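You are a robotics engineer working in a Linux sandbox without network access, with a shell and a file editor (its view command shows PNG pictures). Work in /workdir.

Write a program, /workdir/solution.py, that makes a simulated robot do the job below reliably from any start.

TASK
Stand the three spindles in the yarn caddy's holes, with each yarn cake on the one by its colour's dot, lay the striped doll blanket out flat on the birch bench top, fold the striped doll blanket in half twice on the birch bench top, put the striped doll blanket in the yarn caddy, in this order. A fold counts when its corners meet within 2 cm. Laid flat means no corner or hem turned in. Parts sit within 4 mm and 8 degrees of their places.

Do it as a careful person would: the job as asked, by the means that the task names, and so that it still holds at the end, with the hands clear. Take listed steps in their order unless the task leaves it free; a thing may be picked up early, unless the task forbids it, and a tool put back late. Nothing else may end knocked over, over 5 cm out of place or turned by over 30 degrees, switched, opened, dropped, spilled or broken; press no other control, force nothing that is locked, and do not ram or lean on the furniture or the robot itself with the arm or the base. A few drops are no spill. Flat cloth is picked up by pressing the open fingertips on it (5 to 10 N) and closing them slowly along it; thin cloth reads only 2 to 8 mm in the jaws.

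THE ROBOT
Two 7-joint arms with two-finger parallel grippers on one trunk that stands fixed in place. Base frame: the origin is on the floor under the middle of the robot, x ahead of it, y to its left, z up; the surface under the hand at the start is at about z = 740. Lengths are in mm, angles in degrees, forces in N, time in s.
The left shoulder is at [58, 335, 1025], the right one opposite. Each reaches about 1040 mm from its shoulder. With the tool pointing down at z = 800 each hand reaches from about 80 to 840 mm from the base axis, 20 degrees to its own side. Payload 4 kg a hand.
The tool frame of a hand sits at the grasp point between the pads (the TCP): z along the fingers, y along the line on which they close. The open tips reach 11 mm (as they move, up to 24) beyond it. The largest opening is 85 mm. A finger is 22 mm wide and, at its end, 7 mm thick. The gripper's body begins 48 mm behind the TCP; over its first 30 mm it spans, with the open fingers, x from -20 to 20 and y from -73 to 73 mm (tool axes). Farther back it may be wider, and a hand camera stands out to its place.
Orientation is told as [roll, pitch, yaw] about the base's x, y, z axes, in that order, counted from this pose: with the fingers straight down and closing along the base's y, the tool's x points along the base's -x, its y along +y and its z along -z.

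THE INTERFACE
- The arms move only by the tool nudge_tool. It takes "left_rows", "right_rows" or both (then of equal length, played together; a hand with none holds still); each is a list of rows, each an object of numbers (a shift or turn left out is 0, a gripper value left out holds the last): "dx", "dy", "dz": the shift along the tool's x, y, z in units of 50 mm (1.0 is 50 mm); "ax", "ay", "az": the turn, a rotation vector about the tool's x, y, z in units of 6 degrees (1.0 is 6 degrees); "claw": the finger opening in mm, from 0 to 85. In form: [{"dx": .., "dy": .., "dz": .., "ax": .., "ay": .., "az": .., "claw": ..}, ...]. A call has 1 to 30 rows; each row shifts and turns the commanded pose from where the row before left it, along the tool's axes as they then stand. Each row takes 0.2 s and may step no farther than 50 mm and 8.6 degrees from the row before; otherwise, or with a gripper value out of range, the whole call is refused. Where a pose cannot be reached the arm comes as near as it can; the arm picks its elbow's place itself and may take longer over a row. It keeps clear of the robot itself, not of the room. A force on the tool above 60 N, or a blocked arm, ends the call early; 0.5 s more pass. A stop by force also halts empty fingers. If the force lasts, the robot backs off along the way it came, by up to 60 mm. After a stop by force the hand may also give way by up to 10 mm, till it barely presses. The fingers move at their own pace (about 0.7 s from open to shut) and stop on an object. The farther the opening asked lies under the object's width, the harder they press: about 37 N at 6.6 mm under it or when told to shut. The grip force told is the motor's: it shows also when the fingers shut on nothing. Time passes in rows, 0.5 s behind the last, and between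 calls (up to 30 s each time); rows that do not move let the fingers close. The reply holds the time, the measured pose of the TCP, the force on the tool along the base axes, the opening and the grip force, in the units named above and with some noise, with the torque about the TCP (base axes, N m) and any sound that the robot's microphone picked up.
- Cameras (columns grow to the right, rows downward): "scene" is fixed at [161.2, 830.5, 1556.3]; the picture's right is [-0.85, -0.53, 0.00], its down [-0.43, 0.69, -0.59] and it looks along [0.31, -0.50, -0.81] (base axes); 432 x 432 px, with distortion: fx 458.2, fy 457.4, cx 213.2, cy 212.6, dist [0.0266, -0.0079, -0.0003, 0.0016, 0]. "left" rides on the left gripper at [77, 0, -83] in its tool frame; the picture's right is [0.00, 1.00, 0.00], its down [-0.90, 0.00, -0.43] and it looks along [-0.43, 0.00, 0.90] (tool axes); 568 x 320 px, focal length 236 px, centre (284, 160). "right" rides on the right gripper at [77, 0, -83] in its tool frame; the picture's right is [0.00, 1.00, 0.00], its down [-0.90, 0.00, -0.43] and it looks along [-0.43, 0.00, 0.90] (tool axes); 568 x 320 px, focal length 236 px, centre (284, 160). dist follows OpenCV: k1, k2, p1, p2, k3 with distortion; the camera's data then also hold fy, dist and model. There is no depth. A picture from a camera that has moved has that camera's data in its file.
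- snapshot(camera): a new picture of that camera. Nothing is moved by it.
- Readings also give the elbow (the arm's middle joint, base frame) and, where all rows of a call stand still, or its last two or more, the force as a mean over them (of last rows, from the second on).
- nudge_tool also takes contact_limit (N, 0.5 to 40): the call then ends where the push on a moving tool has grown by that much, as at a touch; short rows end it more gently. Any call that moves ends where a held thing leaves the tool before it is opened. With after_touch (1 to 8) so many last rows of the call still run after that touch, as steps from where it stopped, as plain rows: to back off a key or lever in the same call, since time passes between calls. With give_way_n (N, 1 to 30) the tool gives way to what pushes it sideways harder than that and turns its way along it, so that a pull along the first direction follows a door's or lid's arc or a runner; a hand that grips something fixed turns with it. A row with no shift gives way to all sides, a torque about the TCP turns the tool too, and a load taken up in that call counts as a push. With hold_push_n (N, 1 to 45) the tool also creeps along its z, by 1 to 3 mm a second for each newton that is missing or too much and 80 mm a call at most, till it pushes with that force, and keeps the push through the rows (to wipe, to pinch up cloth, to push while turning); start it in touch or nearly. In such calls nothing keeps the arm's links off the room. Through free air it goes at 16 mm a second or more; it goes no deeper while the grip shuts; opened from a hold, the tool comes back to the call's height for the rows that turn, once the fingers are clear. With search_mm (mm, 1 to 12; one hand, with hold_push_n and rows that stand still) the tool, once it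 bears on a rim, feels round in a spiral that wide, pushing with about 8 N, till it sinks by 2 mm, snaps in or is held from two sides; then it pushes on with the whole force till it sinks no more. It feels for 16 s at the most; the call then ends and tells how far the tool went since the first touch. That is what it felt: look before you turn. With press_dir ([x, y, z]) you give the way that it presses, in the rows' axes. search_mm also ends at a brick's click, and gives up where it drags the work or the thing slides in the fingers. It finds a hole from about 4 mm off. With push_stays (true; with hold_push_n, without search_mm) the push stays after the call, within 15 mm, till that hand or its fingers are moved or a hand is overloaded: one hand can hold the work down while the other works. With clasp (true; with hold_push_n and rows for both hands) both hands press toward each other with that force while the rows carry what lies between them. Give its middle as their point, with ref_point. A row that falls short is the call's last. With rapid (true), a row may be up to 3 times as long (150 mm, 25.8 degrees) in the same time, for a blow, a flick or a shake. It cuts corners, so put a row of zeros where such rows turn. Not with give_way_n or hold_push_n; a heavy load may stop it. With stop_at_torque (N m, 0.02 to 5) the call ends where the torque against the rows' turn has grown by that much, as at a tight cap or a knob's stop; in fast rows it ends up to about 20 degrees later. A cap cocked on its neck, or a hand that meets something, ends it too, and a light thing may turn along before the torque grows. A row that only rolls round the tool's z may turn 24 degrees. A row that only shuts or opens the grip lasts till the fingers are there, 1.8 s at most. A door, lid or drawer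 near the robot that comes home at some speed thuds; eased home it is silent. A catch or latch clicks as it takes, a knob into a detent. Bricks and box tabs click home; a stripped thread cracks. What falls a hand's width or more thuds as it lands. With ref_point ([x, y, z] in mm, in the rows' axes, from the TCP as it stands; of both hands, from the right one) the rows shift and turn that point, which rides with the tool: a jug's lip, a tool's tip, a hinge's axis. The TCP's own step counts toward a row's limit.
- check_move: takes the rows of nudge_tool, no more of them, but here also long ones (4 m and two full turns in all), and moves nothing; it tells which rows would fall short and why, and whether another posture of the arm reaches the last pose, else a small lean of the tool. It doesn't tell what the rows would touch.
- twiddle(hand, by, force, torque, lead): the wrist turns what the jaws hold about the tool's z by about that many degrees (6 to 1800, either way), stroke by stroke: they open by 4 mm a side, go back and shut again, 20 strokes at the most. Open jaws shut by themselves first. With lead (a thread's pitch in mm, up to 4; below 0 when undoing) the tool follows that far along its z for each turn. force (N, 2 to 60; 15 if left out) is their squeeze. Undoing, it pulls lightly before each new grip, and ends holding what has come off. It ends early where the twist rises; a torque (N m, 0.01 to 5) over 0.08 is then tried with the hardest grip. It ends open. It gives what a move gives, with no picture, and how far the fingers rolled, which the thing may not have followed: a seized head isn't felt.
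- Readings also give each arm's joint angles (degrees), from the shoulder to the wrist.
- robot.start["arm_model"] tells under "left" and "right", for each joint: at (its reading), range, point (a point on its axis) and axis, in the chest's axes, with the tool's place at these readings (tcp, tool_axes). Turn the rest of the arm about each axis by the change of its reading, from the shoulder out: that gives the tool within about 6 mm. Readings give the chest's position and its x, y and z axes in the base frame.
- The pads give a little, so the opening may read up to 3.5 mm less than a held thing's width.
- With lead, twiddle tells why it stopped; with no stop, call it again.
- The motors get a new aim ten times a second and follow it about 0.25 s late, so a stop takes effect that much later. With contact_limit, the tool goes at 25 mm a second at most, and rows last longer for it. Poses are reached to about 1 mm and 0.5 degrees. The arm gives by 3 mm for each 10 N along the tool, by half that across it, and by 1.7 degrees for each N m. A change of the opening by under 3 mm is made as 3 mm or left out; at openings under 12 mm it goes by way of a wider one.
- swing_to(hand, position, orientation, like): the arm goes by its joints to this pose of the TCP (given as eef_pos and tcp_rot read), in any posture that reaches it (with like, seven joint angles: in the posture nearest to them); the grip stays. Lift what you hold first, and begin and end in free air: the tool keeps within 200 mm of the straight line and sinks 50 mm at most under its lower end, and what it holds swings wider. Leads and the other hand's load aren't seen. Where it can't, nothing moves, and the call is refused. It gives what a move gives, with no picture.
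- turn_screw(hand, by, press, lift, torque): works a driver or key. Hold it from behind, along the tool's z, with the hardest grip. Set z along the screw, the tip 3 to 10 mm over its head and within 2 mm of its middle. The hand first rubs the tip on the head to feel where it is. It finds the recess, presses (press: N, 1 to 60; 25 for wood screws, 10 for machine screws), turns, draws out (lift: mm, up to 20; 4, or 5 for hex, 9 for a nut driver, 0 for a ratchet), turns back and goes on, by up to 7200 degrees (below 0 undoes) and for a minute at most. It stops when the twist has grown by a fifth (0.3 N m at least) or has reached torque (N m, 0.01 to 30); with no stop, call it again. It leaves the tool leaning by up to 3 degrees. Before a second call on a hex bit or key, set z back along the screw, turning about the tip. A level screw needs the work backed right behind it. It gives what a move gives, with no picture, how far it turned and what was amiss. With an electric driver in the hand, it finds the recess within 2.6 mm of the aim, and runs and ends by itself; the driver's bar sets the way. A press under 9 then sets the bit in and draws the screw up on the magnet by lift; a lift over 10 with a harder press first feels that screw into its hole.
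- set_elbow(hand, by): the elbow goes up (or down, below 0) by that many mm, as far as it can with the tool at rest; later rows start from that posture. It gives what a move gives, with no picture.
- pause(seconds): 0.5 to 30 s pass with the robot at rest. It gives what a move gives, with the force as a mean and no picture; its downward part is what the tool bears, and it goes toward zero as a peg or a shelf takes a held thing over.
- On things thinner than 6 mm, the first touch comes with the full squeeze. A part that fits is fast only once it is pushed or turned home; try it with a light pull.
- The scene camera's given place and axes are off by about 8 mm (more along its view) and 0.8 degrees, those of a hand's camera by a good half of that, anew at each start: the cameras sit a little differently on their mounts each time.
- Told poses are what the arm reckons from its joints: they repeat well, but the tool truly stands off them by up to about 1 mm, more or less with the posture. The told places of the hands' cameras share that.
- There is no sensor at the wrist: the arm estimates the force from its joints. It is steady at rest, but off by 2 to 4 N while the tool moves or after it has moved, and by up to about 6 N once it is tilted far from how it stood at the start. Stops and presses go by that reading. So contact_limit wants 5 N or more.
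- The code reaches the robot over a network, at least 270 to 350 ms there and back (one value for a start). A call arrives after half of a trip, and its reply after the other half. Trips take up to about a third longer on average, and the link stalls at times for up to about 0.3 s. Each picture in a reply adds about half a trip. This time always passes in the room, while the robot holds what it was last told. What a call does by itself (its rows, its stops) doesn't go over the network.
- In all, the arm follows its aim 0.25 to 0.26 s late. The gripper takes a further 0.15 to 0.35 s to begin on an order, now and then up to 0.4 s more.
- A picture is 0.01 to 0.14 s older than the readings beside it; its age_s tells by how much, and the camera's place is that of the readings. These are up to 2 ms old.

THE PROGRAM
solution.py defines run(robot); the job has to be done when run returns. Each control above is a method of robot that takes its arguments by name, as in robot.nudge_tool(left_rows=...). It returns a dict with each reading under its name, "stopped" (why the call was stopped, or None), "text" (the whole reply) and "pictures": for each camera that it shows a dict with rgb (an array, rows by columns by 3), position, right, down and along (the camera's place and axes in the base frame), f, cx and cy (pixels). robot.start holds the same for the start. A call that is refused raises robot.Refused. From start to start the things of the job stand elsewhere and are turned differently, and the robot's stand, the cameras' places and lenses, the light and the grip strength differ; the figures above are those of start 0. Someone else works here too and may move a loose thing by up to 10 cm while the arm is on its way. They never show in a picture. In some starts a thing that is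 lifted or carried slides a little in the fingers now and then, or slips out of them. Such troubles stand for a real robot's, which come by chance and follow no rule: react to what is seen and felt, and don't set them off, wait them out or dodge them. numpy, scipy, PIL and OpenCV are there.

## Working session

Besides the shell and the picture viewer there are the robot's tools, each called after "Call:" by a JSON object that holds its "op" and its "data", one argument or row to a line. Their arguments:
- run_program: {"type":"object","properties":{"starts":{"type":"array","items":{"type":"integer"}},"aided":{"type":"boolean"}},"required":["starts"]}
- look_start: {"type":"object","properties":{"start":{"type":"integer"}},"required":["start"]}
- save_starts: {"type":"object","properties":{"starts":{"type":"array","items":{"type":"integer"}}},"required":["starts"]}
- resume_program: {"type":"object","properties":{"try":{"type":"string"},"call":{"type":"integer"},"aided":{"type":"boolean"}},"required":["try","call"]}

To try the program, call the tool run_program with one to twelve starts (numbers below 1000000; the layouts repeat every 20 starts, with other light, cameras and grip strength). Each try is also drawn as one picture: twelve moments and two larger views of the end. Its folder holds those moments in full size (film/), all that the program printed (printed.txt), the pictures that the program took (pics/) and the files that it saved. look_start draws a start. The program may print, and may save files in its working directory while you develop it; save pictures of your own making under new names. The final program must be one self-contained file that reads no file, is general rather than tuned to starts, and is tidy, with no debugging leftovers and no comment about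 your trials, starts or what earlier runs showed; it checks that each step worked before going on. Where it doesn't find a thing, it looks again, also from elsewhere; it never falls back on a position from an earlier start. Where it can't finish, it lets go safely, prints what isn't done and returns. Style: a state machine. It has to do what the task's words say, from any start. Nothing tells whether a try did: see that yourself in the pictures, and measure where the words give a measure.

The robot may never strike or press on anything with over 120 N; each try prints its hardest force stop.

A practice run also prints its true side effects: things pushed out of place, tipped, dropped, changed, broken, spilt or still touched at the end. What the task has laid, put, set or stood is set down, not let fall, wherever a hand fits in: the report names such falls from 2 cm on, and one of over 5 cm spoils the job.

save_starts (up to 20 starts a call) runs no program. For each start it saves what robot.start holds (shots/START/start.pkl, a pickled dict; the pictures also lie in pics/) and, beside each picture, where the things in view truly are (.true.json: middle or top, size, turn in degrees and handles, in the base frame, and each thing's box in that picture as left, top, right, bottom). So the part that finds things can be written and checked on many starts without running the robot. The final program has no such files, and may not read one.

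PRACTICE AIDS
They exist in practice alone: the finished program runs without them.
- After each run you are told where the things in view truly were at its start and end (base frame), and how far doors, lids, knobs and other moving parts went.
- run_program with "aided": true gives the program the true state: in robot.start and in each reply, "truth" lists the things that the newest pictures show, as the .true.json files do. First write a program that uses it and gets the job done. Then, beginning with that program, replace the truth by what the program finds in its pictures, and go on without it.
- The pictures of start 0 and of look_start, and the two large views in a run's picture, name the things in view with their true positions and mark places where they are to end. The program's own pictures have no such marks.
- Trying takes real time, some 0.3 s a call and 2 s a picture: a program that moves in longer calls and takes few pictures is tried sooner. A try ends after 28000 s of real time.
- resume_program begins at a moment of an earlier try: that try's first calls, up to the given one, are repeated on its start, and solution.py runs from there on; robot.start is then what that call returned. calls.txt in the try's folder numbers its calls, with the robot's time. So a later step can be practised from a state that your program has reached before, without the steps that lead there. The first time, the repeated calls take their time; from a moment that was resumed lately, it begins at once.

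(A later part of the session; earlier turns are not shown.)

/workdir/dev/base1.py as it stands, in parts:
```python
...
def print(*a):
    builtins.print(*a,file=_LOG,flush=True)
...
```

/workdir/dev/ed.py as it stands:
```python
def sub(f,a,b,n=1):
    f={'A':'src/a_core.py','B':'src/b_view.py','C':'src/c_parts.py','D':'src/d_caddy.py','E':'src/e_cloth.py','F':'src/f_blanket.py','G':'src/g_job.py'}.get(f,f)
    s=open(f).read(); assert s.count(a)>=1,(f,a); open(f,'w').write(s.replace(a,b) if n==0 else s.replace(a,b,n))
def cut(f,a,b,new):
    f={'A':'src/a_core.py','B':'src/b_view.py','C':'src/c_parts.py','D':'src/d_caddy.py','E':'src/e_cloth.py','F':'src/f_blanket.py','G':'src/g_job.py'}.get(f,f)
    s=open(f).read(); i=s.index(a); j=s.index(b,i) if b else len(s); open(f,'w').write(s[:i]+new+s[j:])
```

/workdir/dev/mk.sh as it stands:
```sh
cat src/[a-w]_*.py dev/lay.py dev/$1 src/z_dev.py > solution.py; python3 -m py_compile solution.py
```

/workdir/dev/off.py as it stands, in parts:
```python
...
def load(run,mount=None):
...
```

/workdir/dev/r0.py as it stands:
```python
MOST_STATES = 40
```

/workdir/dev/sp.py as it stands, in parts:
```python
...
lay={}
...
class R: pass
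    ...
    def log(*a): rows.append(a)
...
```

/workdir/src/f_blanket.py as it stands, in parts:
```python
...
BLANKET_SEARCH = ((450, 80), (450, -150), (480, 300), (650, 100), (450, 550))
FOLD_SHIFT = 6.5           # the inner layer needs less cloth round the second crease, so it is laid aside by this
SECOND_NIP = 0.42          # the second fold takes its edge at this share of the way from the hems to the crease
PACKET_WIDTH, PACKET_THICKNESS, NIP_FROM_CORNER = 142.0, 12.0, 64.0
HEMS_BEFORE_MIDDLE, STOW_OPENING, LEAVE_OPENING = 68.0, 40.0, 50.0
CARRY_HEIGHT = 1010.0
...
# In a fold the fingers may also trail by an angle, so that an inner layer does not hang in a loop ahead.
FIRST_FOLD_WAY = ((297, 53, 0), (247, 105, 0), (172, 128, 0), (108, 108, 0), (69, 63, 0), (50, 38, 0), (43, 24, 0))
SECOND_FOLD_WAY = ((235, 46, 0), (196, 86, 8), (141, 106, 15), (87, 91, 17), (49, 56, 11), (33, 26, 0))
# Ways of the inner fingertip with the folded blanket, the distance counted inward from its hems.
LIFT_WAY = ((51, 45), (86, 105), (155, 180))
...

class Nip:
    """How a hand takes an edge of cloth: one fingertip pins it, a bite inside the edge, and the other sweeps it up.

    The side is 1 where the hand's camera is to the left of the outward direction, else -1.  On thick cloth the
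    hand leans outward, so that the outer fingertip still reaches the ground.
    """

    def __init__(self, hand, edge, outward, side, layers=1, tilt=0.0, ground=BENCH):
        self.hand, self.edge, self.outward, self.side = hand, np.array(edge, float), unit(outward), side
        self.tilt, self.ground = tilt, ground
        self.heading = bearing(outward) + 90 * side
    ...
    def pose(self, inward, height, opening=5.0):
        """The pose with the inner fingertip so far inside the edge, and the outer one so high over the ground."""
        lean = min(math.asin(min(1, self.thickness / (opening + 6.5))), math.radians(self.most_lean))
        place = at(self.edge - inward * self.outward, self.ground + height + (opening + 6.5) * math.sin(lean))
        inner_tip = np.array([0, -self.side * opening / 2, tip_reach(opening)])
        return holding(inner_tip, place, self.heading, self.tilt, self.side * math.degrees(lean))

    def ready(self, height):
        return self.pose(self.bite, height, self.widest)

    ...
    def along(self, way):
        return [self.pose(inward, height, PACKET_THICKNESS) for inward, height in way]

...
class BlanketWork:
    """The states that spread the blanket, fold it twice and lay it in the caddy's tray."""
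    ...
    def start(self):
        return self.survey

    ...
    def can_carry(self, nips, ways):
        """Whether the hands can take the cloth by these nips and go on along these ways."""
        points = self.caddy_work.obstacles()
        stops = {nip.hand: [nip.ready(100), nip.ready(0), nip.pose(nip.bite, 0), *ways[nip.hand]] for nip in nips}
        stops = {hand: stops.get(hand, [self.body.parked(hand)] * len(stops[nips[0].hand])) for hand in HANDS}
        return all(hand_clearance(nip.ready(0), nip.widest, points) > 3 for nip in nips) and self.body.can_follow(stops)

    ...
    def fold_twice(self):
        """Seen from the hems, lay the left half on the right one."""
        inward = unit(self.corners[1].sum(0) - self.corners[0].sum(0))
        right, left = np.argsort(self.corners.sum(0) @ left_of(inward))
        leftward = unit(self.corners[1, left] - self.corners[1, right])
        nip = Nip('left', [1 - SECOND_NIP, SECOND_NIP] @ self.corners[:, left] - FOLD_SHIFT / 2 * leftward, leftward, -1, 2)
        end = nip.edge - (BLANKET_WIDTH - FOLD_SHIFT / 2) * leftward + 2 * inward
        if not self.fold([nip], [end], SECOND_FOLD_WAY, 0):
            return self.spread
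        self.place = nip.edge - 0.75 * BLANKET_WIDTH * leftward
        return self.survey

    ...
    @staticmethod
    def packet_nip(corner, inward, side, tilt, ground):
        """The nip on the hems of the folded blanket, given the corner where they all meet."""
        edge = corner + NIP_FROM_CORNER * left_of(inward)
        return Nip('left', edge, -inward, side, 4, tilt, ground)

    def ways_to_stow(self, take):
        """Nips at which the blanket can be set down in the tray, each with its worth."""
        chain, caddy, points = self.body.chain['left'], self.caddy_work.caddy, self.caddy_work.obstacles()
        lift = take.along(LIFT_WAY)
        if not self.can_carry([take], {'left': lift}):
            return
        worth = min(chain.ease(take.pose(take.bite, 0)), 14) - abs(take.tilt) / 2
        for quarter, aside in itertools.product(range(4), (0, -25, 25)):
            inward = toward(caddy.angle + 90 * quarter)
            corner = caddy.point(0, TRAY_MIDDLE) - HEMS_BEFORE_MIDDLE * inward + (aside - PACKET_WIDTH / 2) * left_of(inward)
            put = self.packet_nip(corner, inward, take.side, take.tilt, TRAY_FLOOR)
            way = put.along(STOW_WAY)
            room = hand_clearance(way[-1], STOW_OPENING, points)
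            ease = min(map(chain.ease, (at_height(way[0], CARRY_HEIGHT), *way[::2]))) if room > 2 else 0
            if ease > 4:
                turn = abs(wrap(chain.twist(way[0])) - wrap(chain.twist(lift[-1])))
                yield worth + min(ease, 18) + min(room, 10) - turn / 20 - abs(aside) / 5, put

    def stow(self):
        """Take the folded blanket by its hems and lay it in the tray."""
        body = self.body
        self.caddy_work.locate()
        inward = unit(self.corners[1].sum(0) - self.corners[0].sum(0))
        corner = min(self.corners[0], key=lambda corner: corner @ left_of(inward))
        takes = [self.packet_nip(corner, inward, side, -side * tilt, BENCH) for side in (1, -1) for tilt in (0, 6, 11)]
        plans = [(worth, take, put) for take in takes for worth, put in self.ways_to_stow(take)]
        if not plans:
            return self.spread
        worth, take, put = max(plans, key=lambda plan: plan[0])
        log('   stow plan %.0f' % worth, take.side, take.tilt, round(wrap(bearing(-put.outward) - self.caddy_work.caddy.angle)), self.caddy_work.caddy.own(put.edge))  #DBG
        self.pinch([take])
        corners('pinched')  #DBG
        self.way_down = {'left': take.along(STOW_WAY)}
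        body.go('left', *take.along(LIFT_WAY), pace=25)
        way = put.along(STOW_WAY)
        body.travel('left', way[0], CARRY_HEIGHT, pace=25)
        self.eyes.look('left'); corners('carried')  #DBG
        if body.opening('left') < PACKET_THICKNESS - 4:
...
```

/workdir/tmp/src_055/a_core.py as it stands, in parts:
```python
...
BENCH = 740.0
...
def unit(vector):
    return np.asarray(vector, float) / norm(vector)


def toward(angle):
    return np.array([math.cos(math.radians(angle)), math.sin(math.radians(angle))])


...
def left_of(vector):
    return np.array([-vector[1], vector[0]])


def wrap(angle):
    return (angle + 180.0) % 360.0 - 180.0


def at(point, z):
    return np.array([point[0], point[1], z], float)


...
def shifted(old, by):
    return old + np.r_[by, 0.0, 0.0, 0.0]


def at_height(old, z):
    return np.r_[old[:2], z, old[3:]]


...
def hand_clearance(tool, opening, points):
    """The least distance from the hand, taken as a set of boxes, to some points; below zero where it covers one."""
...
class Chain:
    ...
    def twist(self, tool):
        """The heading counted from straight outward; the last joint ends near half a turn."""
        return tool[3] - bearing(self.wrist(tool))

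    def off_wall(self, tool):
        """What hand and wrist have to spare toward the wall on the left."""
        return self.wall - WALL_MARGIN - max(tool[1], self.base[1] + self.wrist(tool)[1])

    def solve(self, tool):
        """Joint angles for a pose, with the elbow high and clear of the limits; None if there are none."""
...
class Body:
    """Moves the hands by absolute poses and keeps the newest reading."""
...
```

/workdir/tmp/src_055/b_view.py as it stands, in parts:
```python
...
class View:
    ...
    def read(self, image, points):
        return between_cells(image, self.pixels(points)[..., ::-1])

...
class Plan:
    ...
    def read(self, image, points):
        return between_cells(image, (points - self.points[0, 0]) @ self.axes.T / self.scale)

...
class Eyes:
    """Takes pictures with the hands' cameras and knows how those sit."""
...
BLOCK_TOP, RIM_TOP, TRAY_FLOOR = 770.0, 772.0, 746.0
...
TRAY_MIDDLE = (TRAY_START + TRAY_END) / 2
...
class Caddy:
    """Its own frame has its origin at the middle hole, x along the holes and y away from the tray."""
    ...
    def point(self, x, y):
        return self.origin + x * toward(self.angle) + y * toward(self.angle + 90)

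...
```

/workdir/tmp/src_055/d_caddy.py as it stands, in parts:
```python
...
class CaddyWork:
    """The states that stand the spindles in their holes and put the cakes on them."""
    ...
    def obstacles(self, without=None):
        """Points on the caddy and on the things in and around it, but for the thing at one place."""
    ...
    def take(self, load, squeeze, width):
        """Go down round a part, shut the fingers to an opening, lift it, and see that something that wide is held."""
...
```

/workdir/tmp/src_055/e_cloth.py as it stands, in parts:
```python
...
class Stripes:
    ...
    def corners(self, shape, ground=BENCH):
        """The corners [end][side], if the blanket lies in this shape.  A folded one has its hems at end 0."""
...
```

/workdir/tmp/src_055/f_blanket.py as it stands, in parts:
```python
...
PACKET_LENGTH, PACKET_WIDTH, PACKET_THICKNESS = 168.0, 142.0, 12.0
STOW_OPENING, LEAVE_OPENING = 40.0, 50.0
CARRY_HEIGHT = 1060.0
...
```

```bash
cd /workdir && cat > dev/bf.py <<'E'
import sys,re,json,numpy as np
rows=[]
for d in sys.argv[1:]:
    for l in open(d+'/log.txt'):
        m=re.match(r'REL (\S+) 0 before (\[\[.*\]\]) (\d+)',l)
        if m:
            R=np.array(json.loads(m.group(2)),float); R=R[:,:2]-R[1,:2]; rows.append(np.r_[R[0],R[2],R[3],int(m.group(3))]); print(d[14:],rows[-1].astype(int),end='; ')
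rows=np.array(rows); print(); print('L1 L3 L4 rel L2: mean',rows.mean(0).round(1),'sd',rows.std(0).round(1))
E
python3 dev/bf.py runs/055_* runs/056_*; python3 dev/bf.py runs/053_* | tail -1; python3 dev/bf.py runs/051_* | tail -1; cat dev/sp.py
```

```text
361 [  4   1 -12   9   4   1  17]; 362 [ 4  0 -3  2 10 -2 14]; 363 [ 6 -1 -1  0 10  1 11]; 364 [ 3  4 -2 -1 13 -3 15]; 365 [ 6 -4 -1 -1 13 -3 14]; 366 [ 7 12 -1  4  9  5 13]; 367 [ 6  1  0 -1  5  4  7]; 368 [ 4 -6 -4  1  9 -1 13]; 371 [ 3 -5 -5  1  8 -1 13]; 373 [ 4  0 -8  3  6 -1 15]; 377 [ 6  1 -6  6  7  0 14]; 380 [ 4 -4 -4  1  8  1 12]; 381 [ 5 -1 -4  1 10  0 14]; 382 [ 6 -1 -9  6  2 -1 17]; 383 [ 9 -4 -1  0  5  4 11]; 384 [ 6 -3  2 -1  7  4  9]; 385 [ 8 -3 -8  5  2  0 18]; 386 [ -1   2 -15   5   0   2  16]; 387 [  7   1 -10   4   1   1  17]; 388 [ 9 -6  7 -2 13 -4 13]; 391 [ -1   2 -11  -1   4  -2  15]; 397 [ 5 -3 -7  5  6 -3 15]; 
L1 L3 L4 rel L2: mean [ 5.  -0.8 -4.7  2.1  6.9  0.1 13.8] sd [2.5 3.9 5.  2.9 3.7 2.5 2.6]
L1 L3 L4 rel L2: mean [ 6.3 -2.5  0.3 10.5  8.2  4.7 18.2] sd [ 1.7  2.3  7.3 14.6  3.4  4.6 12.2]
L1 L3 L4 rel L2: mean [ 3.7 -1.3 -5.5  2.6  5.7 -0.6 13. ] sd [2.3 3.1 3.6 2.4 3.6 2.1 2.8]
exec(open('/workdir/dev/off.py').read())
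import re
lay={}
for d in sorted(glob.glob('/workdir/runs/0[345]*_start*')):
    try: L=open(d+'/log.txt').read()
    except: continue
    m=re.search(r'^caddy \[(.*?)\] (\S+)',L,re.M); w=re.search(r'^wall (\S+)',L,re.M); q=re.search(r'^SHAPE 3 (.*)',L,re.M)
    if m and w and q and d>'/workdir/runs/044': lay[int(d.split('start')[1])%20]=(np.array(m.group(1).split(),float),float(m.group(2)),float(w.group(1)),np.array(json.loads(q.group(1)),float).reshape(2,2,2))
class R: pass
for k in sorted(lay):
    r=R(); r.start=pickle.load(open('/workdir/shots/%d/start.pkl'%k,'rb'))
    body=Body(r); eyes=Eyes(body); cw=CaddyWork(body,eyes); bw=BlanketWork(body,eyes,cw)
    o,a,w,c=lay[k]; cw.caddy=Caddy(o,a,('pink','cream','blue')); cw.spindle_in=[True]*3; cw.cake_on=[True]*3; body.chain['left'].wall=w
    inward=unit(c[1].sum(0)-c[0].sum(0)); corner=min(c[0],key=lambda p:p@left_of(inward))
    rows=[]
    def log(*a): rows.append(a)
    takes=[bw.packet_nip(corner,inward,side,-side*tilt,BENCH) for side in (1,-1) for tilt in (0,6,11)]
    plans=[w for t in takes for w,put in bw.ways_to_stow(t)]
    print(k,corner,round(a),len(plans),plans and rows[int(np.argmax(plans))][1:])
```

```bash
cd /workdir && python3 - <<'P'
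exec(open('dev/ed.py').read())
sub('F','FOLD_SHIFT = 6.5 ','FOLD_SHIFT = 8.0 ')
sub('F','(49, 56, 11), (33, 26, 0))','(49, 56, 11), (34, 26, 0))')
sub('F','(50, 38, 0), (43, 24, 0))','(51, 38, 0), (44, 24, 0))')
sub('F','* leftward + 2 * inward','* leftward + 3 * inward')
cut('F','# Ways of the inner fingertip with','\n\nclass Nip','''# Ways of the inner fingertip with the folded blanket: inward from its hems, height, and aside toward its corners.
# It is drawn away from those at the end, so that the floor straightens the lowest one.
LIFT_WAY = ((51, 45, 0), (86, 105, 0), (155, 180, 0))
STOW_WAY = ((124, 165, 22), (100, 119, 22), (40, 45, 22), (8, 24, 22), (18, 6, 17), (38, 4, 0))
LEAVE_WAY = ((5, 29, 0), (5, 110, 0))
''')
sub('F','''        return [self.pose(inward, height, PACKET_THICKNESS) for inward, height in way]''',
'''        return [shifted(self.pose(inward, height, PACKET_THICKNESS), at(aside * left_of(self.outward), 0))
                for inward, height, aside in way]''')
cut('F','        for quarter, aside in itertools.product(range(4)','    def stow(self)','''        for quarter, before, aside in itertools.product(range(4), (68, 56), (6, -12, 24)):
            inward = toward(caddy.angle + 90 * quarter)
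            corner = caddy.point(0, TRAY_MIDDLE) - before * inward + (aside - PACKET_WIDTH / 2) * left_of(inward)
            put = self.packet_nip(corner, inward, take.side, take.tilt, TRAY_FLOOR)
            way = put.along(STOW_WAY)
            room = min(*(hand_clearance(stop, PACKET_THICKNESS, points) for stop in way[3:5]),
                       hand_clearance(way[-1], STOW_OPENING, points),
                       *(hand_clearance(stop, LEAVE_OPENING, points) for stop in put.along(LEAVE_WAY)))
            ease = min(map(chain.ease, (at_height(way[0], CARRY_HEIGHT), way[0], way[3], way[-1]))) if room > 2 else 0
            if ease > 4:
                turn = abs(wrap(chain.twist(way[0])) - wrap(chain.twist(lift[-1])))
                log('      way', take.side, take.tilt, quarter, before, aside, 'worth %.0f ease %.0f room %.0f turn %.0f' % (worth, ease, room, turn))  #DBG
                yield worth + min(ease, 18) + min(room, 10) - turn / 20 + (before - abs(aside - 6)) / 4, put

''')
sub('F','''HEMS_BEFORE_MIDDLE, STOW_OPENING, LEAVE_OPENING = 68.0, 40.0, 50.0''','''STOW_OPENING, LEAVE_OPENING = 40.0, 50.0''')
P
sh dev/mk.sh r0.py; cat dev/off.py | head -20; time python3 dev/sp.py; grep -h 'STOWED' runs/052_*/log.txt | cut -c1-100
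```

```text
import pickle,json,glob,time,sys,os
for _f in sorted(glob.glob('/workdir/src/[a-y]_*.py')): exec(open(_f).read())
np.set_printoptions(precision=1,suppress=True,linewidth=200)
def log(*a): pass
def load(run,mount=None):
    shots=pickle.load(open(run+'/shots.pkl','rb')); files=[f for f in sorted(glob.glob(run+'/pics/*.png'),key=lambda f:int(f.split('/')[-1].split('_')[0])) if '/000_' not in f]
    files=files[-len(shots):]
    out=[]
    for s,f in zip(shots,files):
        d=json.load(open(f[:-4]+'.json')); d['rgb']=cv2.imread(f)[...,::-1]
        if s['camera']=='scene': continue
        ax=Rotation.from_euler('xyz',s['tcp_rot'],degrees=True).as_matrix()@TOLD_ZERO
        v=View(d,pose_from(s['eef_pos'],ax),s['opening'],np.zeros(6) if mount is None else mount[s['camera']]); v.file=f; v.hand=s['camera']; v.truth=s['truth']; v.n=s['n']; out.append(v)
    return out
def tile(ims,out='/workdir/tmp/m.png',cols=4,h=None):
    ims=[np.clip(i,0,255).astype(np.uint8) for i in ims]
    ims=[np.dstack([i]*3) if i.ndim==2 else i for i in ims]
    if h: ims=[cv2.resize(i,(int(i.shape[1]*h/i.shape[0]),h),interpolation=cv2.INTER_AREA if h<i.shape[0] else cv2.INTER_LINEAR) for i in ims]
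    H=max(i.shape[0] for i in ims); W=max(i.shape[1] for i in ims); R=-(-len(ims)//cols)
    M=np.zeros((R*H,cols*W,3),np.uint8)
0 [354. -26.] 91 36 (1, -6, 0, 68, 6, 'worth 11 ease 34 room 9 turn 23')
1 [335. -63.] 64 25 (1, -6, 0, 68, 6, 'worth 11 ease 31 room 9 turn 9')
2 [330. -22.] 155 3 (1, -11, 2, 56, 6, 'worth 8 ease 4 room 9 turn 113')
3 [ 346. -105.] 108 54 (1, 0, 0, 68, 6, 'worth 14 ease 39 room 10 turn 50')
4 [350. -70.] 125 23 (1, 0, 0, 68, 6, 'worth 14 ease 23 room 10 turn 56')
5 [ 342. -116.] 67 54 (1, 0, 0, 68, 6, 'worth 14 ease 24 room 10 turn 17')
6 [348. -14.] 163 21 (1, -6, 0, 68, 6, 'worth 11 ease 10 room 9 turn 82')
7 [338. -31.] -158 12 (1, -6, 1, 56, 6, 'worth 11 ease 28 room 8 turn 193')
8 [ 354. -109.] 93 54 (1, 0, 0, 68, 6, 'worth 14 ease 39 room 10 turn 37')
9 [352. -84.] -175 36 (1, 0, 0, 68, 6, 'worth 14 ease 27 room 10 turn 115')
10 [329. -57.] -132 16 (1, -6, 0, 68, 6, 'worth 11 ease 23 room 9 turn 149')
11 [344. -85.] -90 36 (1, -6, 2, 68, 6, 'worth 11 ease 17 room 9 turn 37')
12 [350. -19.] 32 24 (1, -6, 1, 56, 6, 'worth 11 ease 35 room 8 turn 60')
13 [346. -33.] -19 24 (1, -6, 1, 56, 6, 'worth 11 ease 26 room 8 turn 15')
14 [352. -91.] -16 36 (1, 0, 1, 56, 6, 'worth 14 ease 19 room 10 turn 21')
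15 [343. -95.] 166 35 (1, 0, 0, 68, 6, 'worth 14 ease 14 room 10 turn 94')
16 [339. -75.] 57 52 (1, -6, 0, 68, 6, 'worth 11 ease 25 room 9 turn 2')
17 [328. -11.] -21 24 (1, -6, 1, 56, 6, 'worth 9 ease 23 room 8 turn 17')
18 [332. -61.] -90 24 (1, -6, 2, 68, 6, 'worth 11 ease 26 room 9 turn 45')
19 [326. -72.] -90 24 (1, -6, 2, 68, 6, 'worth 11 ease 24 room 9 turn 36')
STOWED True 1.0 [ -90.  -243.9] [  85.7 -100.8]
STOWED True 1.0 [ -97.3 -243.2] [ 81.5 -97.2]
STOWED True 1.0 [ -86.7 -242.7] [ 88.5 -94.8]
STOWED True 1.0 [ -97.7 -237. ] [ 82.5 -90.6]
STOWED True 1.0 [ -99.7 -240.5] [ 82.5 -99.1]
STOWED True 1.0 [ -94.6 -242.2] [ 82.8 -96.2]
STOWED True 1.0 [ -83.1 -222.7] [ 96.8 -78.5]
STOWED True 1.0 [ -79.2 -229.5] [104.  -78.5]
STOWED True 1.0 [ -96.6 -241.1] [ 78.8 -96.4]
STOWED True 1.0 [ -89.  -241.4] [ 86.3 -93.8]
STOWED True 1.0 [ -84. -232.] [ 95. -86.]
STOWED True 1.0 [ -84.6 -227.1] [ 90.5 -81.8]
real	0m35.178s
user	0m34.638s
sys	0m0.207s
```

```bash
cd /workdir && cat > /tmp/t.py <<'E'
src=open('/workdir/dev/sp.py').read()
src=src[:src.index('for k in sorted(lay):')]
exec(src)
for k in (2,7,12):
    r=R(); r.start=pickle.load(open('/workdir/shots/%d/start.pkl'%k,'rb'))
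    body=Body(r); eyes=Eyes(body); cw=CaddyWork(body,eyes); bw=BlanketWork(body,eyes,cw)
    o,a,w,c=lay[k]; cw.caddy=caddy=Caddy(o,a,('pink','cream','blue')); cw.spindle_in=[True]*3; cw.cake_on=[True]*3; body.chain['left'].wall=w
    points=cw.obstacles(); chain=body.chain['left']
    for q in range(4):
      for side,tilt in ((1,0),(1,-6),(1,-11),(-1,6)):
        inward=toward(caddy.angle+90*q); corner=caddy.point(0,TRAY_MIDDLE)-68*inward+(6-71)*left_of(inward)
        put=bw.packet_nip(corner,inward,side,tilt,TRAY_FLOOR); way=put.along(STOW_WAY)
        e=[round(chain.ease(p)) for p in (at_height(way[0],CARRY_HEIGHT),way[0],way[3],way[-1])]
        if min(e)>-20: print(k,q,side,tilt,[round(hand_clearance(s,12,points)) for s in way[3:5]],round(hand_clearance(way[-1],40,points)),[round(hand_clearance(s,50,points)) for s in put.along(LEAVE_WAY)],e)
E
python3 /tmp/t.py
```

```text
2 0 1 0 [19, 10] 10 [16, 79] [10, 21, 4, 27]
2 2 1 0 [19, 10] 10 [16, 79] [6, 2, 0, 0]
2 2 1 -6 [17, 10] 9 [16, 79] [7, 2, 1, 2]
2 2 1 -11 [16, 10] 7 [16, 78] [8, 3, 5, 5]
2 2 -1 6 [17, 10] 9 [16, 79] [40, 38, 27, 26]
2 3 1 0 [-4, -17] -5 [-16, 39] [40, 34, 16, 4]
2 3 1 -6 [-4, -13] -5 [-13, 39] [40, 40, 25, 21]
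2 3 1 -11 [-3, -8] -4 [-11, 39] [40, 40, 32, 29]
2 3 -1 6 [-4, -13] -5 [-13, 39] [30, 23, 4, 7]
7 1 1 0 [19, 4] 7 [10, 78] [25, 30, 40, 40]
7 1 1 -6 [18, 4] 7 [10, 77] [29, 34, 39, 39]
7 1 1 -11 [16, 4] 6 [10, 76] [32, 38, 40, 39]
7 1 -1 6 [18, 4] 7 [10, 77] [37, 40, 39, 39]
7 2 1 0 [19, 10] 10 [16, 79] [32, 20, -18, -16]
7 3 1 0 [-4, -16] -5 [-16, 39] [40, 40, 39, 39]
7 3 1 -6 [-4, -13] -5 [-12, 39] [34, 40, 40, 40]
7 3 1 -11 [-3, -9] -5 [-11, 39] [26, 36, 40, 40]
12 1 1 0 [19, 4] 7 [10, 78] [40, 40, 40, 39]
12 1 1 -6 [18, 4] 7 [10, 77] [34, 40, 39, 39]
12 1 1 -11 [16, 4] 6 [10, 76] [28, 39, 40, 39]
12 1 -1 6 [18, 4] 7 [10, 77] [22, 27, 39, 39]
12 2 1 0 [19, 10] 10 [16, 79] [20, 32, 36, 40]
12 2 1 -6 [17, 10] 9 [16, 79] [21, 32, 36, 40]
12 2 1 -11 [16, 10] 7 [16, 78] [21, 32, 36, 40]
12 2 -1 6 [17, 10] 9 [16, 79] [21, 32, 36, 40]
12 3 1 0 [-6, -17] -5 [-15, 39] [17, 25, 29, 30]
12 3 1 -6 [-6, -12] -5 [-12, 39] [20, 24, 23, 24]
12 3 1 -11 [-5, -8] -4 [-9, 39] [23, 19, 18, 19]
12 3 -1 6 [-6, -12] -5 [-12, 39] [32, 24, 23, 24]
```

```bash
cd /workdir && cat > /tmp/t.py <<'E'
src=open('/workdir/dev/sp.py').read()
src=src[:src.index('for k in sorted(lay):')]
exec(src)
for k in (2,6,15):
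    r=R(); r.start=pickle.load(open('/workdir/shots/%d/start.pkl'%k,'rb'))
    body=Body(r); eyes=Eyes(body); cw=CaddyWork(body,eyes); bw=BlanketWork(body,eyes,cw)
    o,a,w,c=lay[k]; cw.caddy=caddy=Caddy(o,a,('pink','cream','blue')); cw.spindle_in=[True]*3; cw.cake_on=[True]*3; body.chain['left'].wall=w
    points=cw.obstacles(); chain=body.chain['left']; print(k,o,a,w)
    inward=unit(c[1].sum(0)-c[0].sum(0)); corner=min(c[0],key=lambda p:p@left_of(inward))
    for side in (1,-1):
      for tilt in (-6,0,6,11):
        t=bw.packet_nip(corner,inward,side,-side*tilt,BENCH); st=[t.ready(100),t.ready(0),t.pose(t.bite,0),*t.along(LIFT_WAY)]
        print(k,side,t.tilt,[round(chain.ease(p)) for p in st],[round(wrap(chain.twist(p))) for p in st],bw.can_carry([t],{'left':t.along(LIFT_WAY)}), np.round(chain.solve(st[2])) if chain.solve(st[2]) is not None else None)
E
python3 /tmp/t.py
```

```text
2 [458.4 509.8] 155.4 1075.0
2 1 6 [17, -4, -27, -13, 11, 21] [-44, -44, -38, -38, -43, -51] False [ 61.  39.   7. 136. -39. -22.  79.]
2 1 0 [25, 7, -10, 16, 20, 29] [-40, -40, -34, -34, -39, -47] False [ 84.  44.  34. 131.  -4.  -5.  37.]
2 1 -6 [30, 18, 20, 21, 28, 38] [-37, -37, -31, -31, -36, -44] True [ 63.  41.   1. 125.  81.  27. -48.]
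2 1 -11 [34, 26, 25, 26, 32, 40] [-35, -35, -29, -29, -34, -41] True [ 66.  43.   1. 120.  67.  32. -36.]
2 -1 -6 [17, -4, -27, -13, 3, 21] [136, 136, 142, 142, 137, 129] False [  61.   39.    7.  136.  -39.  -22. -101.]
2 -1 0 [18, 5, -11, -2, 0, 17] [140, 140, 146, 146, 141, 133] False [  83.   43.   33.  131.  -15.   -6. -132.]
2 -1 6 [13, 10, 0, 2, -30, 13] [143, 143, 149, 149, 144, 136] False [  89.   46.   37.  126.   14.    5. -164.]
2 -1 11 [11, 8, 4, 0, -30, 11] [145, 145, 151, 151, 146, 139] False [  89.   47.   35.  121.   18.   15. -171.]
6 [408.2 508.1] 162.8 1055.0
6 1 6 [17, -4, -26, -12, 11, 21] [-45, -45, -38, -39, -44, -51] False [ 59.  39.   8. 135. -38. -21.  79.]
6 1 0 [25, 8, -10, 17, 20, 30] [-41, -41, -35, -35, -40, -47] False [ 82.  44.  34. 130.  -2.  -5.  35.]
6 1 -6 [31, 18, 21, 22, 28, 38] [-38, -38, -32, -32, -36, -44] True [ 61.  41.   1. 124.  80.  27. -47.]
6 1 -11 [35, 26, 26, 27, 33, 40] [-35, -35, -30, -30, -34, -41] True [ 63.  43.   1. 119.  67.  32. -35.]
6 -1 -6 [17, -4, -26, -12, 4, 21] [135, 135, 142, 141, 136, 129] False [  59.   39.    8.  135.  -39.  -21. -101.]
6 -1 0 [18, 6, -10, -1, 0, 18] [139, 139, 145, 145, 140, 133] False [  81.   44.   33.  130.  -12.   -5. -135.]
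6 -1 6 [14, 10, 1, 2, -30, 13] [142, 142, 148, 148, 144, 136] False [  86.   46.   37.  125.   14.    6. -165.]
6 -1 11 [12, 8, 4, 0, -30, 11] [145, 145, 150, 150, 146, 139] False [  86.   47.   35.  120.   19.   15. -171.]
15 [468.1 337.8] 165.6 935.0
15 1 6 [24, 8, -5, 18, 21, 30] [-30, -30, -24, -24, -29, -37] False [ 87.  46.  33. 122.  29.  -0.  -5.]
15 1 0 [34, 19, 22, 25, 30, 39] [-28, -28, -22, -22, -27, -35] True [ 66.  43.   1. 115.  69.  27. -42.]
15 1 -6 [40, 29, 29, 33, 39, 40] [-26, -26, -20, -21, -25, -32] True [ 68.  45.   1. 109.  55.  34. -29.]
15 1 -11 [40, 37, 36, 39, 40, 40] [-25, -25, -19, -20, -24, -31] True [ 69.  48.   1. 103.  47.  41. -23.]
15 -1 -6 [13, 7, -5, 2, 0, 12] [150, 150, 156, 156, 151, 143] False [  87.   46.   33.  122.    4.   -0. -160.]
15 -1 0 [11, 10, 6, 1, 0, 10] [152, 152, 158, 158, 153, 145] False [  88.   47.   34.  116.   10.   11. -168.]
15 -1 6 [9, 7, 0, 0, -30, 8] [154, 154, 160, 159, 155, 148] False [  87.   49.   31.  110.   15.   22. -175.]
15 -1 11 [8, 6, 0, -30, -30, 8] [155, 155, 161, 160, 156, 149] False [  87.   51.   29.  104.   15.   31. -175.]
```

```bash
cd /workdir && grep -h 'stow plan' runs/052_start302/log.txt; cat > /tmp/t.py <<'E'
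src=open('/workdir/dev/sp.py').read()
src=src[:src.index('for k in sorted(lay):')]
exec(src)
for k in (2,6):
    r=R(); r.start=pickle.load(open('/workdir/shots/%d/start.pkl'%k,'rb'))
    body=Body(r); eyes=Eyes(body); cw=CaddyWork(body,eyes); bw=BlanketWork(body,eyes,cw)
    o,a,w,c=lay[k]; cw.caddy=caddy=Caddy(o,a,('pink','cream','blue')); cw.spindle_in=[True]*3; cw.cake_on=[True]*3; body.chain['left'].wall=w
    points=cw.obstacles(); chain=body.chain['left']
    for q in (0,2):
      for side,tilt in ((1,6),(1,0),(1,-6),(1,-11),(1,-17)):
       for aside in (6,):
        inward=toward(caddy.angle+90*q); corner=caddy.point(0,TRAY_MIDDLE)-66*inward+(aside-71)*left_of(inward)
        put=bw.packet_nip(corner,inward,side,tilt,TRAY_FLOOR); way=put.along(STOW_WAY)
        st=(at_height(way[0],CARRY_HEIGHT),way[0],way[3],way[-1])
        print(k,q,tilt,aside,[round(chain.ease(p)) for p in st],[round(chain.off_wall(p)) for p in st],[None if chain.solve(p) is None else np.round(chain.solve(p)).astype(int) for p in (st[0],st[2])])
E
python3 /tmp/t.py
```

```text
   stow plan 33 1 0 0 [ -68. -169.]
2 0 6 6 [20, 30, 22, 38] [297, 297, 345, 353] [array([-26,  47,   1,  49,  25,  97, -37]), array([-19,  71,   1,  37,  23,  89, -49])]
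2 0 0 6 [11, 21, 6, 28] [295, 295, 343, 351] [array([-28,  52,   1,  38,  22, 106, -33]), array([-21,  78,   1,  21,  19, 101, -44])]
2 0 -6 6 [-30, 12, -30, 15] [292, 292, 341, 348] [None, None]
2 0 -11 6 [-30, 2, -30, -2] [290, 290, 339, 346] [None, None]
2 0 -17 6 [-30, -30, -30, -30] [264, 264, 312, 320] [None, None]
2 2 6 6 [6, 2, -30, -30] [279, 279, 231, 223] [array([-48,  34,  -5,  73, -27,  71, 169]), None]
2 2 0 6 [6, 2, 0, 0] [311, 311, 262, 255] [array([-47,  30,  -5,  80, -27,  61, 169]), array([-78,  50, -34, 100,  -5,  31, 175])]
2 2 -6 6 [7, 2, 1, 2] [343, 343, 294, 287] [array([-46,  26,  -5,  87, -26,  52, 168]), array([-79,  48, -35, 107,  -5,  20, 174])]
2 2 -11 6 [8, 3, 5, 5] [370, 370, 321, 314] [array([-44,  23,  -5,  93, -26,  45, 167]), array([-80,  47, -36, 113,   1,  10, 168])]
2 2 -17 6 [10, 6, -7, -7] [378, 378, 329, 322] [array([-41,  20,  -4,  99, -25,  35, 165]), array([-78,  45, -34, 119,  14,  -2, 153])]
6 0 6 6 [25, 35, 36, 40] [275, 275, 310, 322] [array([-30,  39,   1,  64,  24,  92, -43]), array([-23,  63,   1,  54,  22,  81, -55])]
6 0 0 6 [18, 28, 28, 37] [273, 273, 307, 319] [array([-33,  43,   1,  56,  21,  99, -40]), array([-25,  67,   1,  45,  18,  89, -51])]
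6 0 -6 6 [10, 21, 19, 30] [270, 270, 305, 317] [array([-35,  48,   1,  47,  18, 107, -37]), array([-27,  72,   1,  35,  14,  98, -48])]
6 0 -11 6 [3, 14, 7, 23] [254, 254, 289, 301] [array([-36,  52,   2,  39,  15, 114, -35]), array([-29,  77,   1,  22,  12, 108, -45])]
6 0 -17 6 [-30, 5, -30, 13] [221, 221, 255, 267] [None, None]
6 2 6 6 [5, 0, 0, 0] [265, 265, 231, 219] [array([-55,  27,  -5,  85, -28,  65, 170]), array([-88,  49, -35, 105,  -5,  34, 175])]
6 2 0 6 [5, 0, 0, 0] [298, 298, 264, 252] [array([-53,  23,  -5,  92, -28,  57, 170]), array([-89,  47, -36, 111,  -5,  23, 175])]
6 2 -6 6 [6, 1, 6, 7] [332, 332, 298, 285] [array([-51,  19,  -5,  98, -28,  48, 169]), array([-90,  45, -39, 118,   0,  12, 169])]
6 2 -11 6 [8, 2, -2, -3] [346, 346, 311, 299] [array([-49,  16,  -4, 103, -27,  41, 167]), array([-90,  44, -38, 123,   6,   3, 163])]
6 2 -17 6 [11, 5, -22, -20] [348, 348, 314, 302] [array([-45,  13,  -3, 108, -26,  32, 164]), array([-72,  38, -14, 130,  55, -17, 108])]
```

```bash
cd /workdir && python3 - <<'P'
exec(open('dev/ed.py').read())
sub('F','''    def packet_nip(corner, inward, side, tilt, ground):
        """The nip on the hems of the folded blanket, given the corner where they all meet."""
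        edge = corner + NIP_FROM_CORNER * left_of(inward)
        return Nip('left', edge, -inward, side, 4, tilt, ground)''','''    def packet_nip(corner, inward, tilt, ground):
        """The nip on the hems of the folded blanket, given the corner where they all meet."""
        return Nip('left', corner + NIP_FROM_CORNER * left_of(inward), -inward, 1, 4, tilt, ground)''')
sub('F','for quarter, before, aside in itertools.product(range(4), (68, 56), (6, -12, 24)):','for quarter, before, aside, tip in itertools.product(range(4), (66, 58), (6, -12, 24), (0, 5, 10)):')
sub('F','self.packet_nip(corner, inward, take.side, take.tilt, TRAY_FLOOR)','self.packet_nip(corner, inward, take.tilt + tip, TRAY_FLOOR)')
sub('F',"log('      way', take.side, take.tilt, quarter,","log('      way', take.tilt, tip, quarter,")
sub('F','yield worth + min(ease, 18) + min(room, 10) - turn / 20 + (before - abs(aside - 6)) / 4, put','yield worth + min(ease, 15) + min(room, 5) - turn / 20 + (before - abs(aside - 6)) / 4 - 0.7 * tip, put')
sub('F','takes = [self.packet_nip(corner, inward, side, -side * tilt, BENCH) for side in (1, -1) for tilt in (0, 6, 11)]','takes = [self.packet_nip(corner, inward, tilt, BENCH) for tilt in (0, -4, -8, -12)]')
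sub('F',"worth, take.side, take.tilt, round","worth, take.tilt, put.tilt, round")
sub('dev/sp.py','bw.packet_nip(corner,inward,side,-side*tilt,BENCH) for side in (1,-1) for tilt in (0,6,11)','bw.packet_nip(corner,inward,tilt,BENCH) for tilt in (0,-4,-8,-12)')
P
sh dev/mk.sh r0.py; time python3 dev/sp.py
```

```text
0 [354. -26.] 91 162 (-4, 0, 0, 66, 6, 'worth 12 ease 32 room 9 turn 24')
1 [335. -63.] 64 134 (-4, 0, 0, 66, 6, 'worth 12 ease 28 room 9 turn 9')
2 [330. -22.] 155 11 (-8, 10, 0, 58, 6, 'worth 10 ease 15 room 10 turn 80')
3 [ 346. -105.] 108 216 (0, 0, 0, 66, 6, 'worth 14 ease 39 room 11 turn 50')
4 [350. -70.] 125 90 (0, 0, 0, 66, 6, 'worth 14 ease 23 room 11 turn 56')
5 [ 342. -116.] 67 210 (0, 0, 0, 66, 6, 'worth 14 ease 24 room 11 turn 16')
6 [348. -14.] 163 68 (-8, 0, 1, 66, 6, 'worth 10 ease 16 room 6 turn 154')
7 [338. -31.] -158 54 (-4, 0, 1, 66, 6, 'worth 12 ease 27 room 6 turn 194')
8 [ 354. -109.] 93 216 (0, 0, 0, 66, 6, 'worth 14 ease 39 room 11 turn 37')
9 [352. -84.] -175 144 (0, 0, 0, 66, 6, 'worth 14 ease 27 room 11 turn 115')
10 [329. -57.] -132 60 (-12, 0, 2, 66, 6, 'worth 8 ease 13 room 6 turn 2')
11 [344. -85.] -90 134 (-4, 0, 2, 66, 6, 'worth 12 ease 15 room 9 turn 38')
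12 [350. -19.] 32 108 (-4, 0, 1, 66, 6, 'worth 12 ease 36 room 6 turn 63')
13 [346. -33.] -19 104 (-4, 0, 1, 66, 6, 'worth 12 ease 24 room 6 turn 17')
14 [352. -91.] -16 135 (0, 0, 1, 66, 6, 'worth 14 ease 19 room 6 turn 22')
15 [343. -95.] 166 147 (0, 0, 0, 66, 6, 'worth 14 ease 15 room 11 turn 94')
16 [339. -75.] 57 186 (-4, 0, 0, 66, 6, 'worth 12 ease 22 room 9 turn 2')
17 [328. -11.] -21 68 (-8, 0, 1, 66, 6, 'worth 10 ease 24 room 6 turn 18')
18 [332. -61.] -90 108 (-4, 0, 2, 66, 6, 'worth 12 ease 24 room 9 turn 46')
19 [326. -72.] -90 108 (-4, 0, 2, 66, 6, 'worth 12 ease 22 room 9 turn 36')
real	1m8.285s
user	1m8.385s
sys	0m0.076s
```

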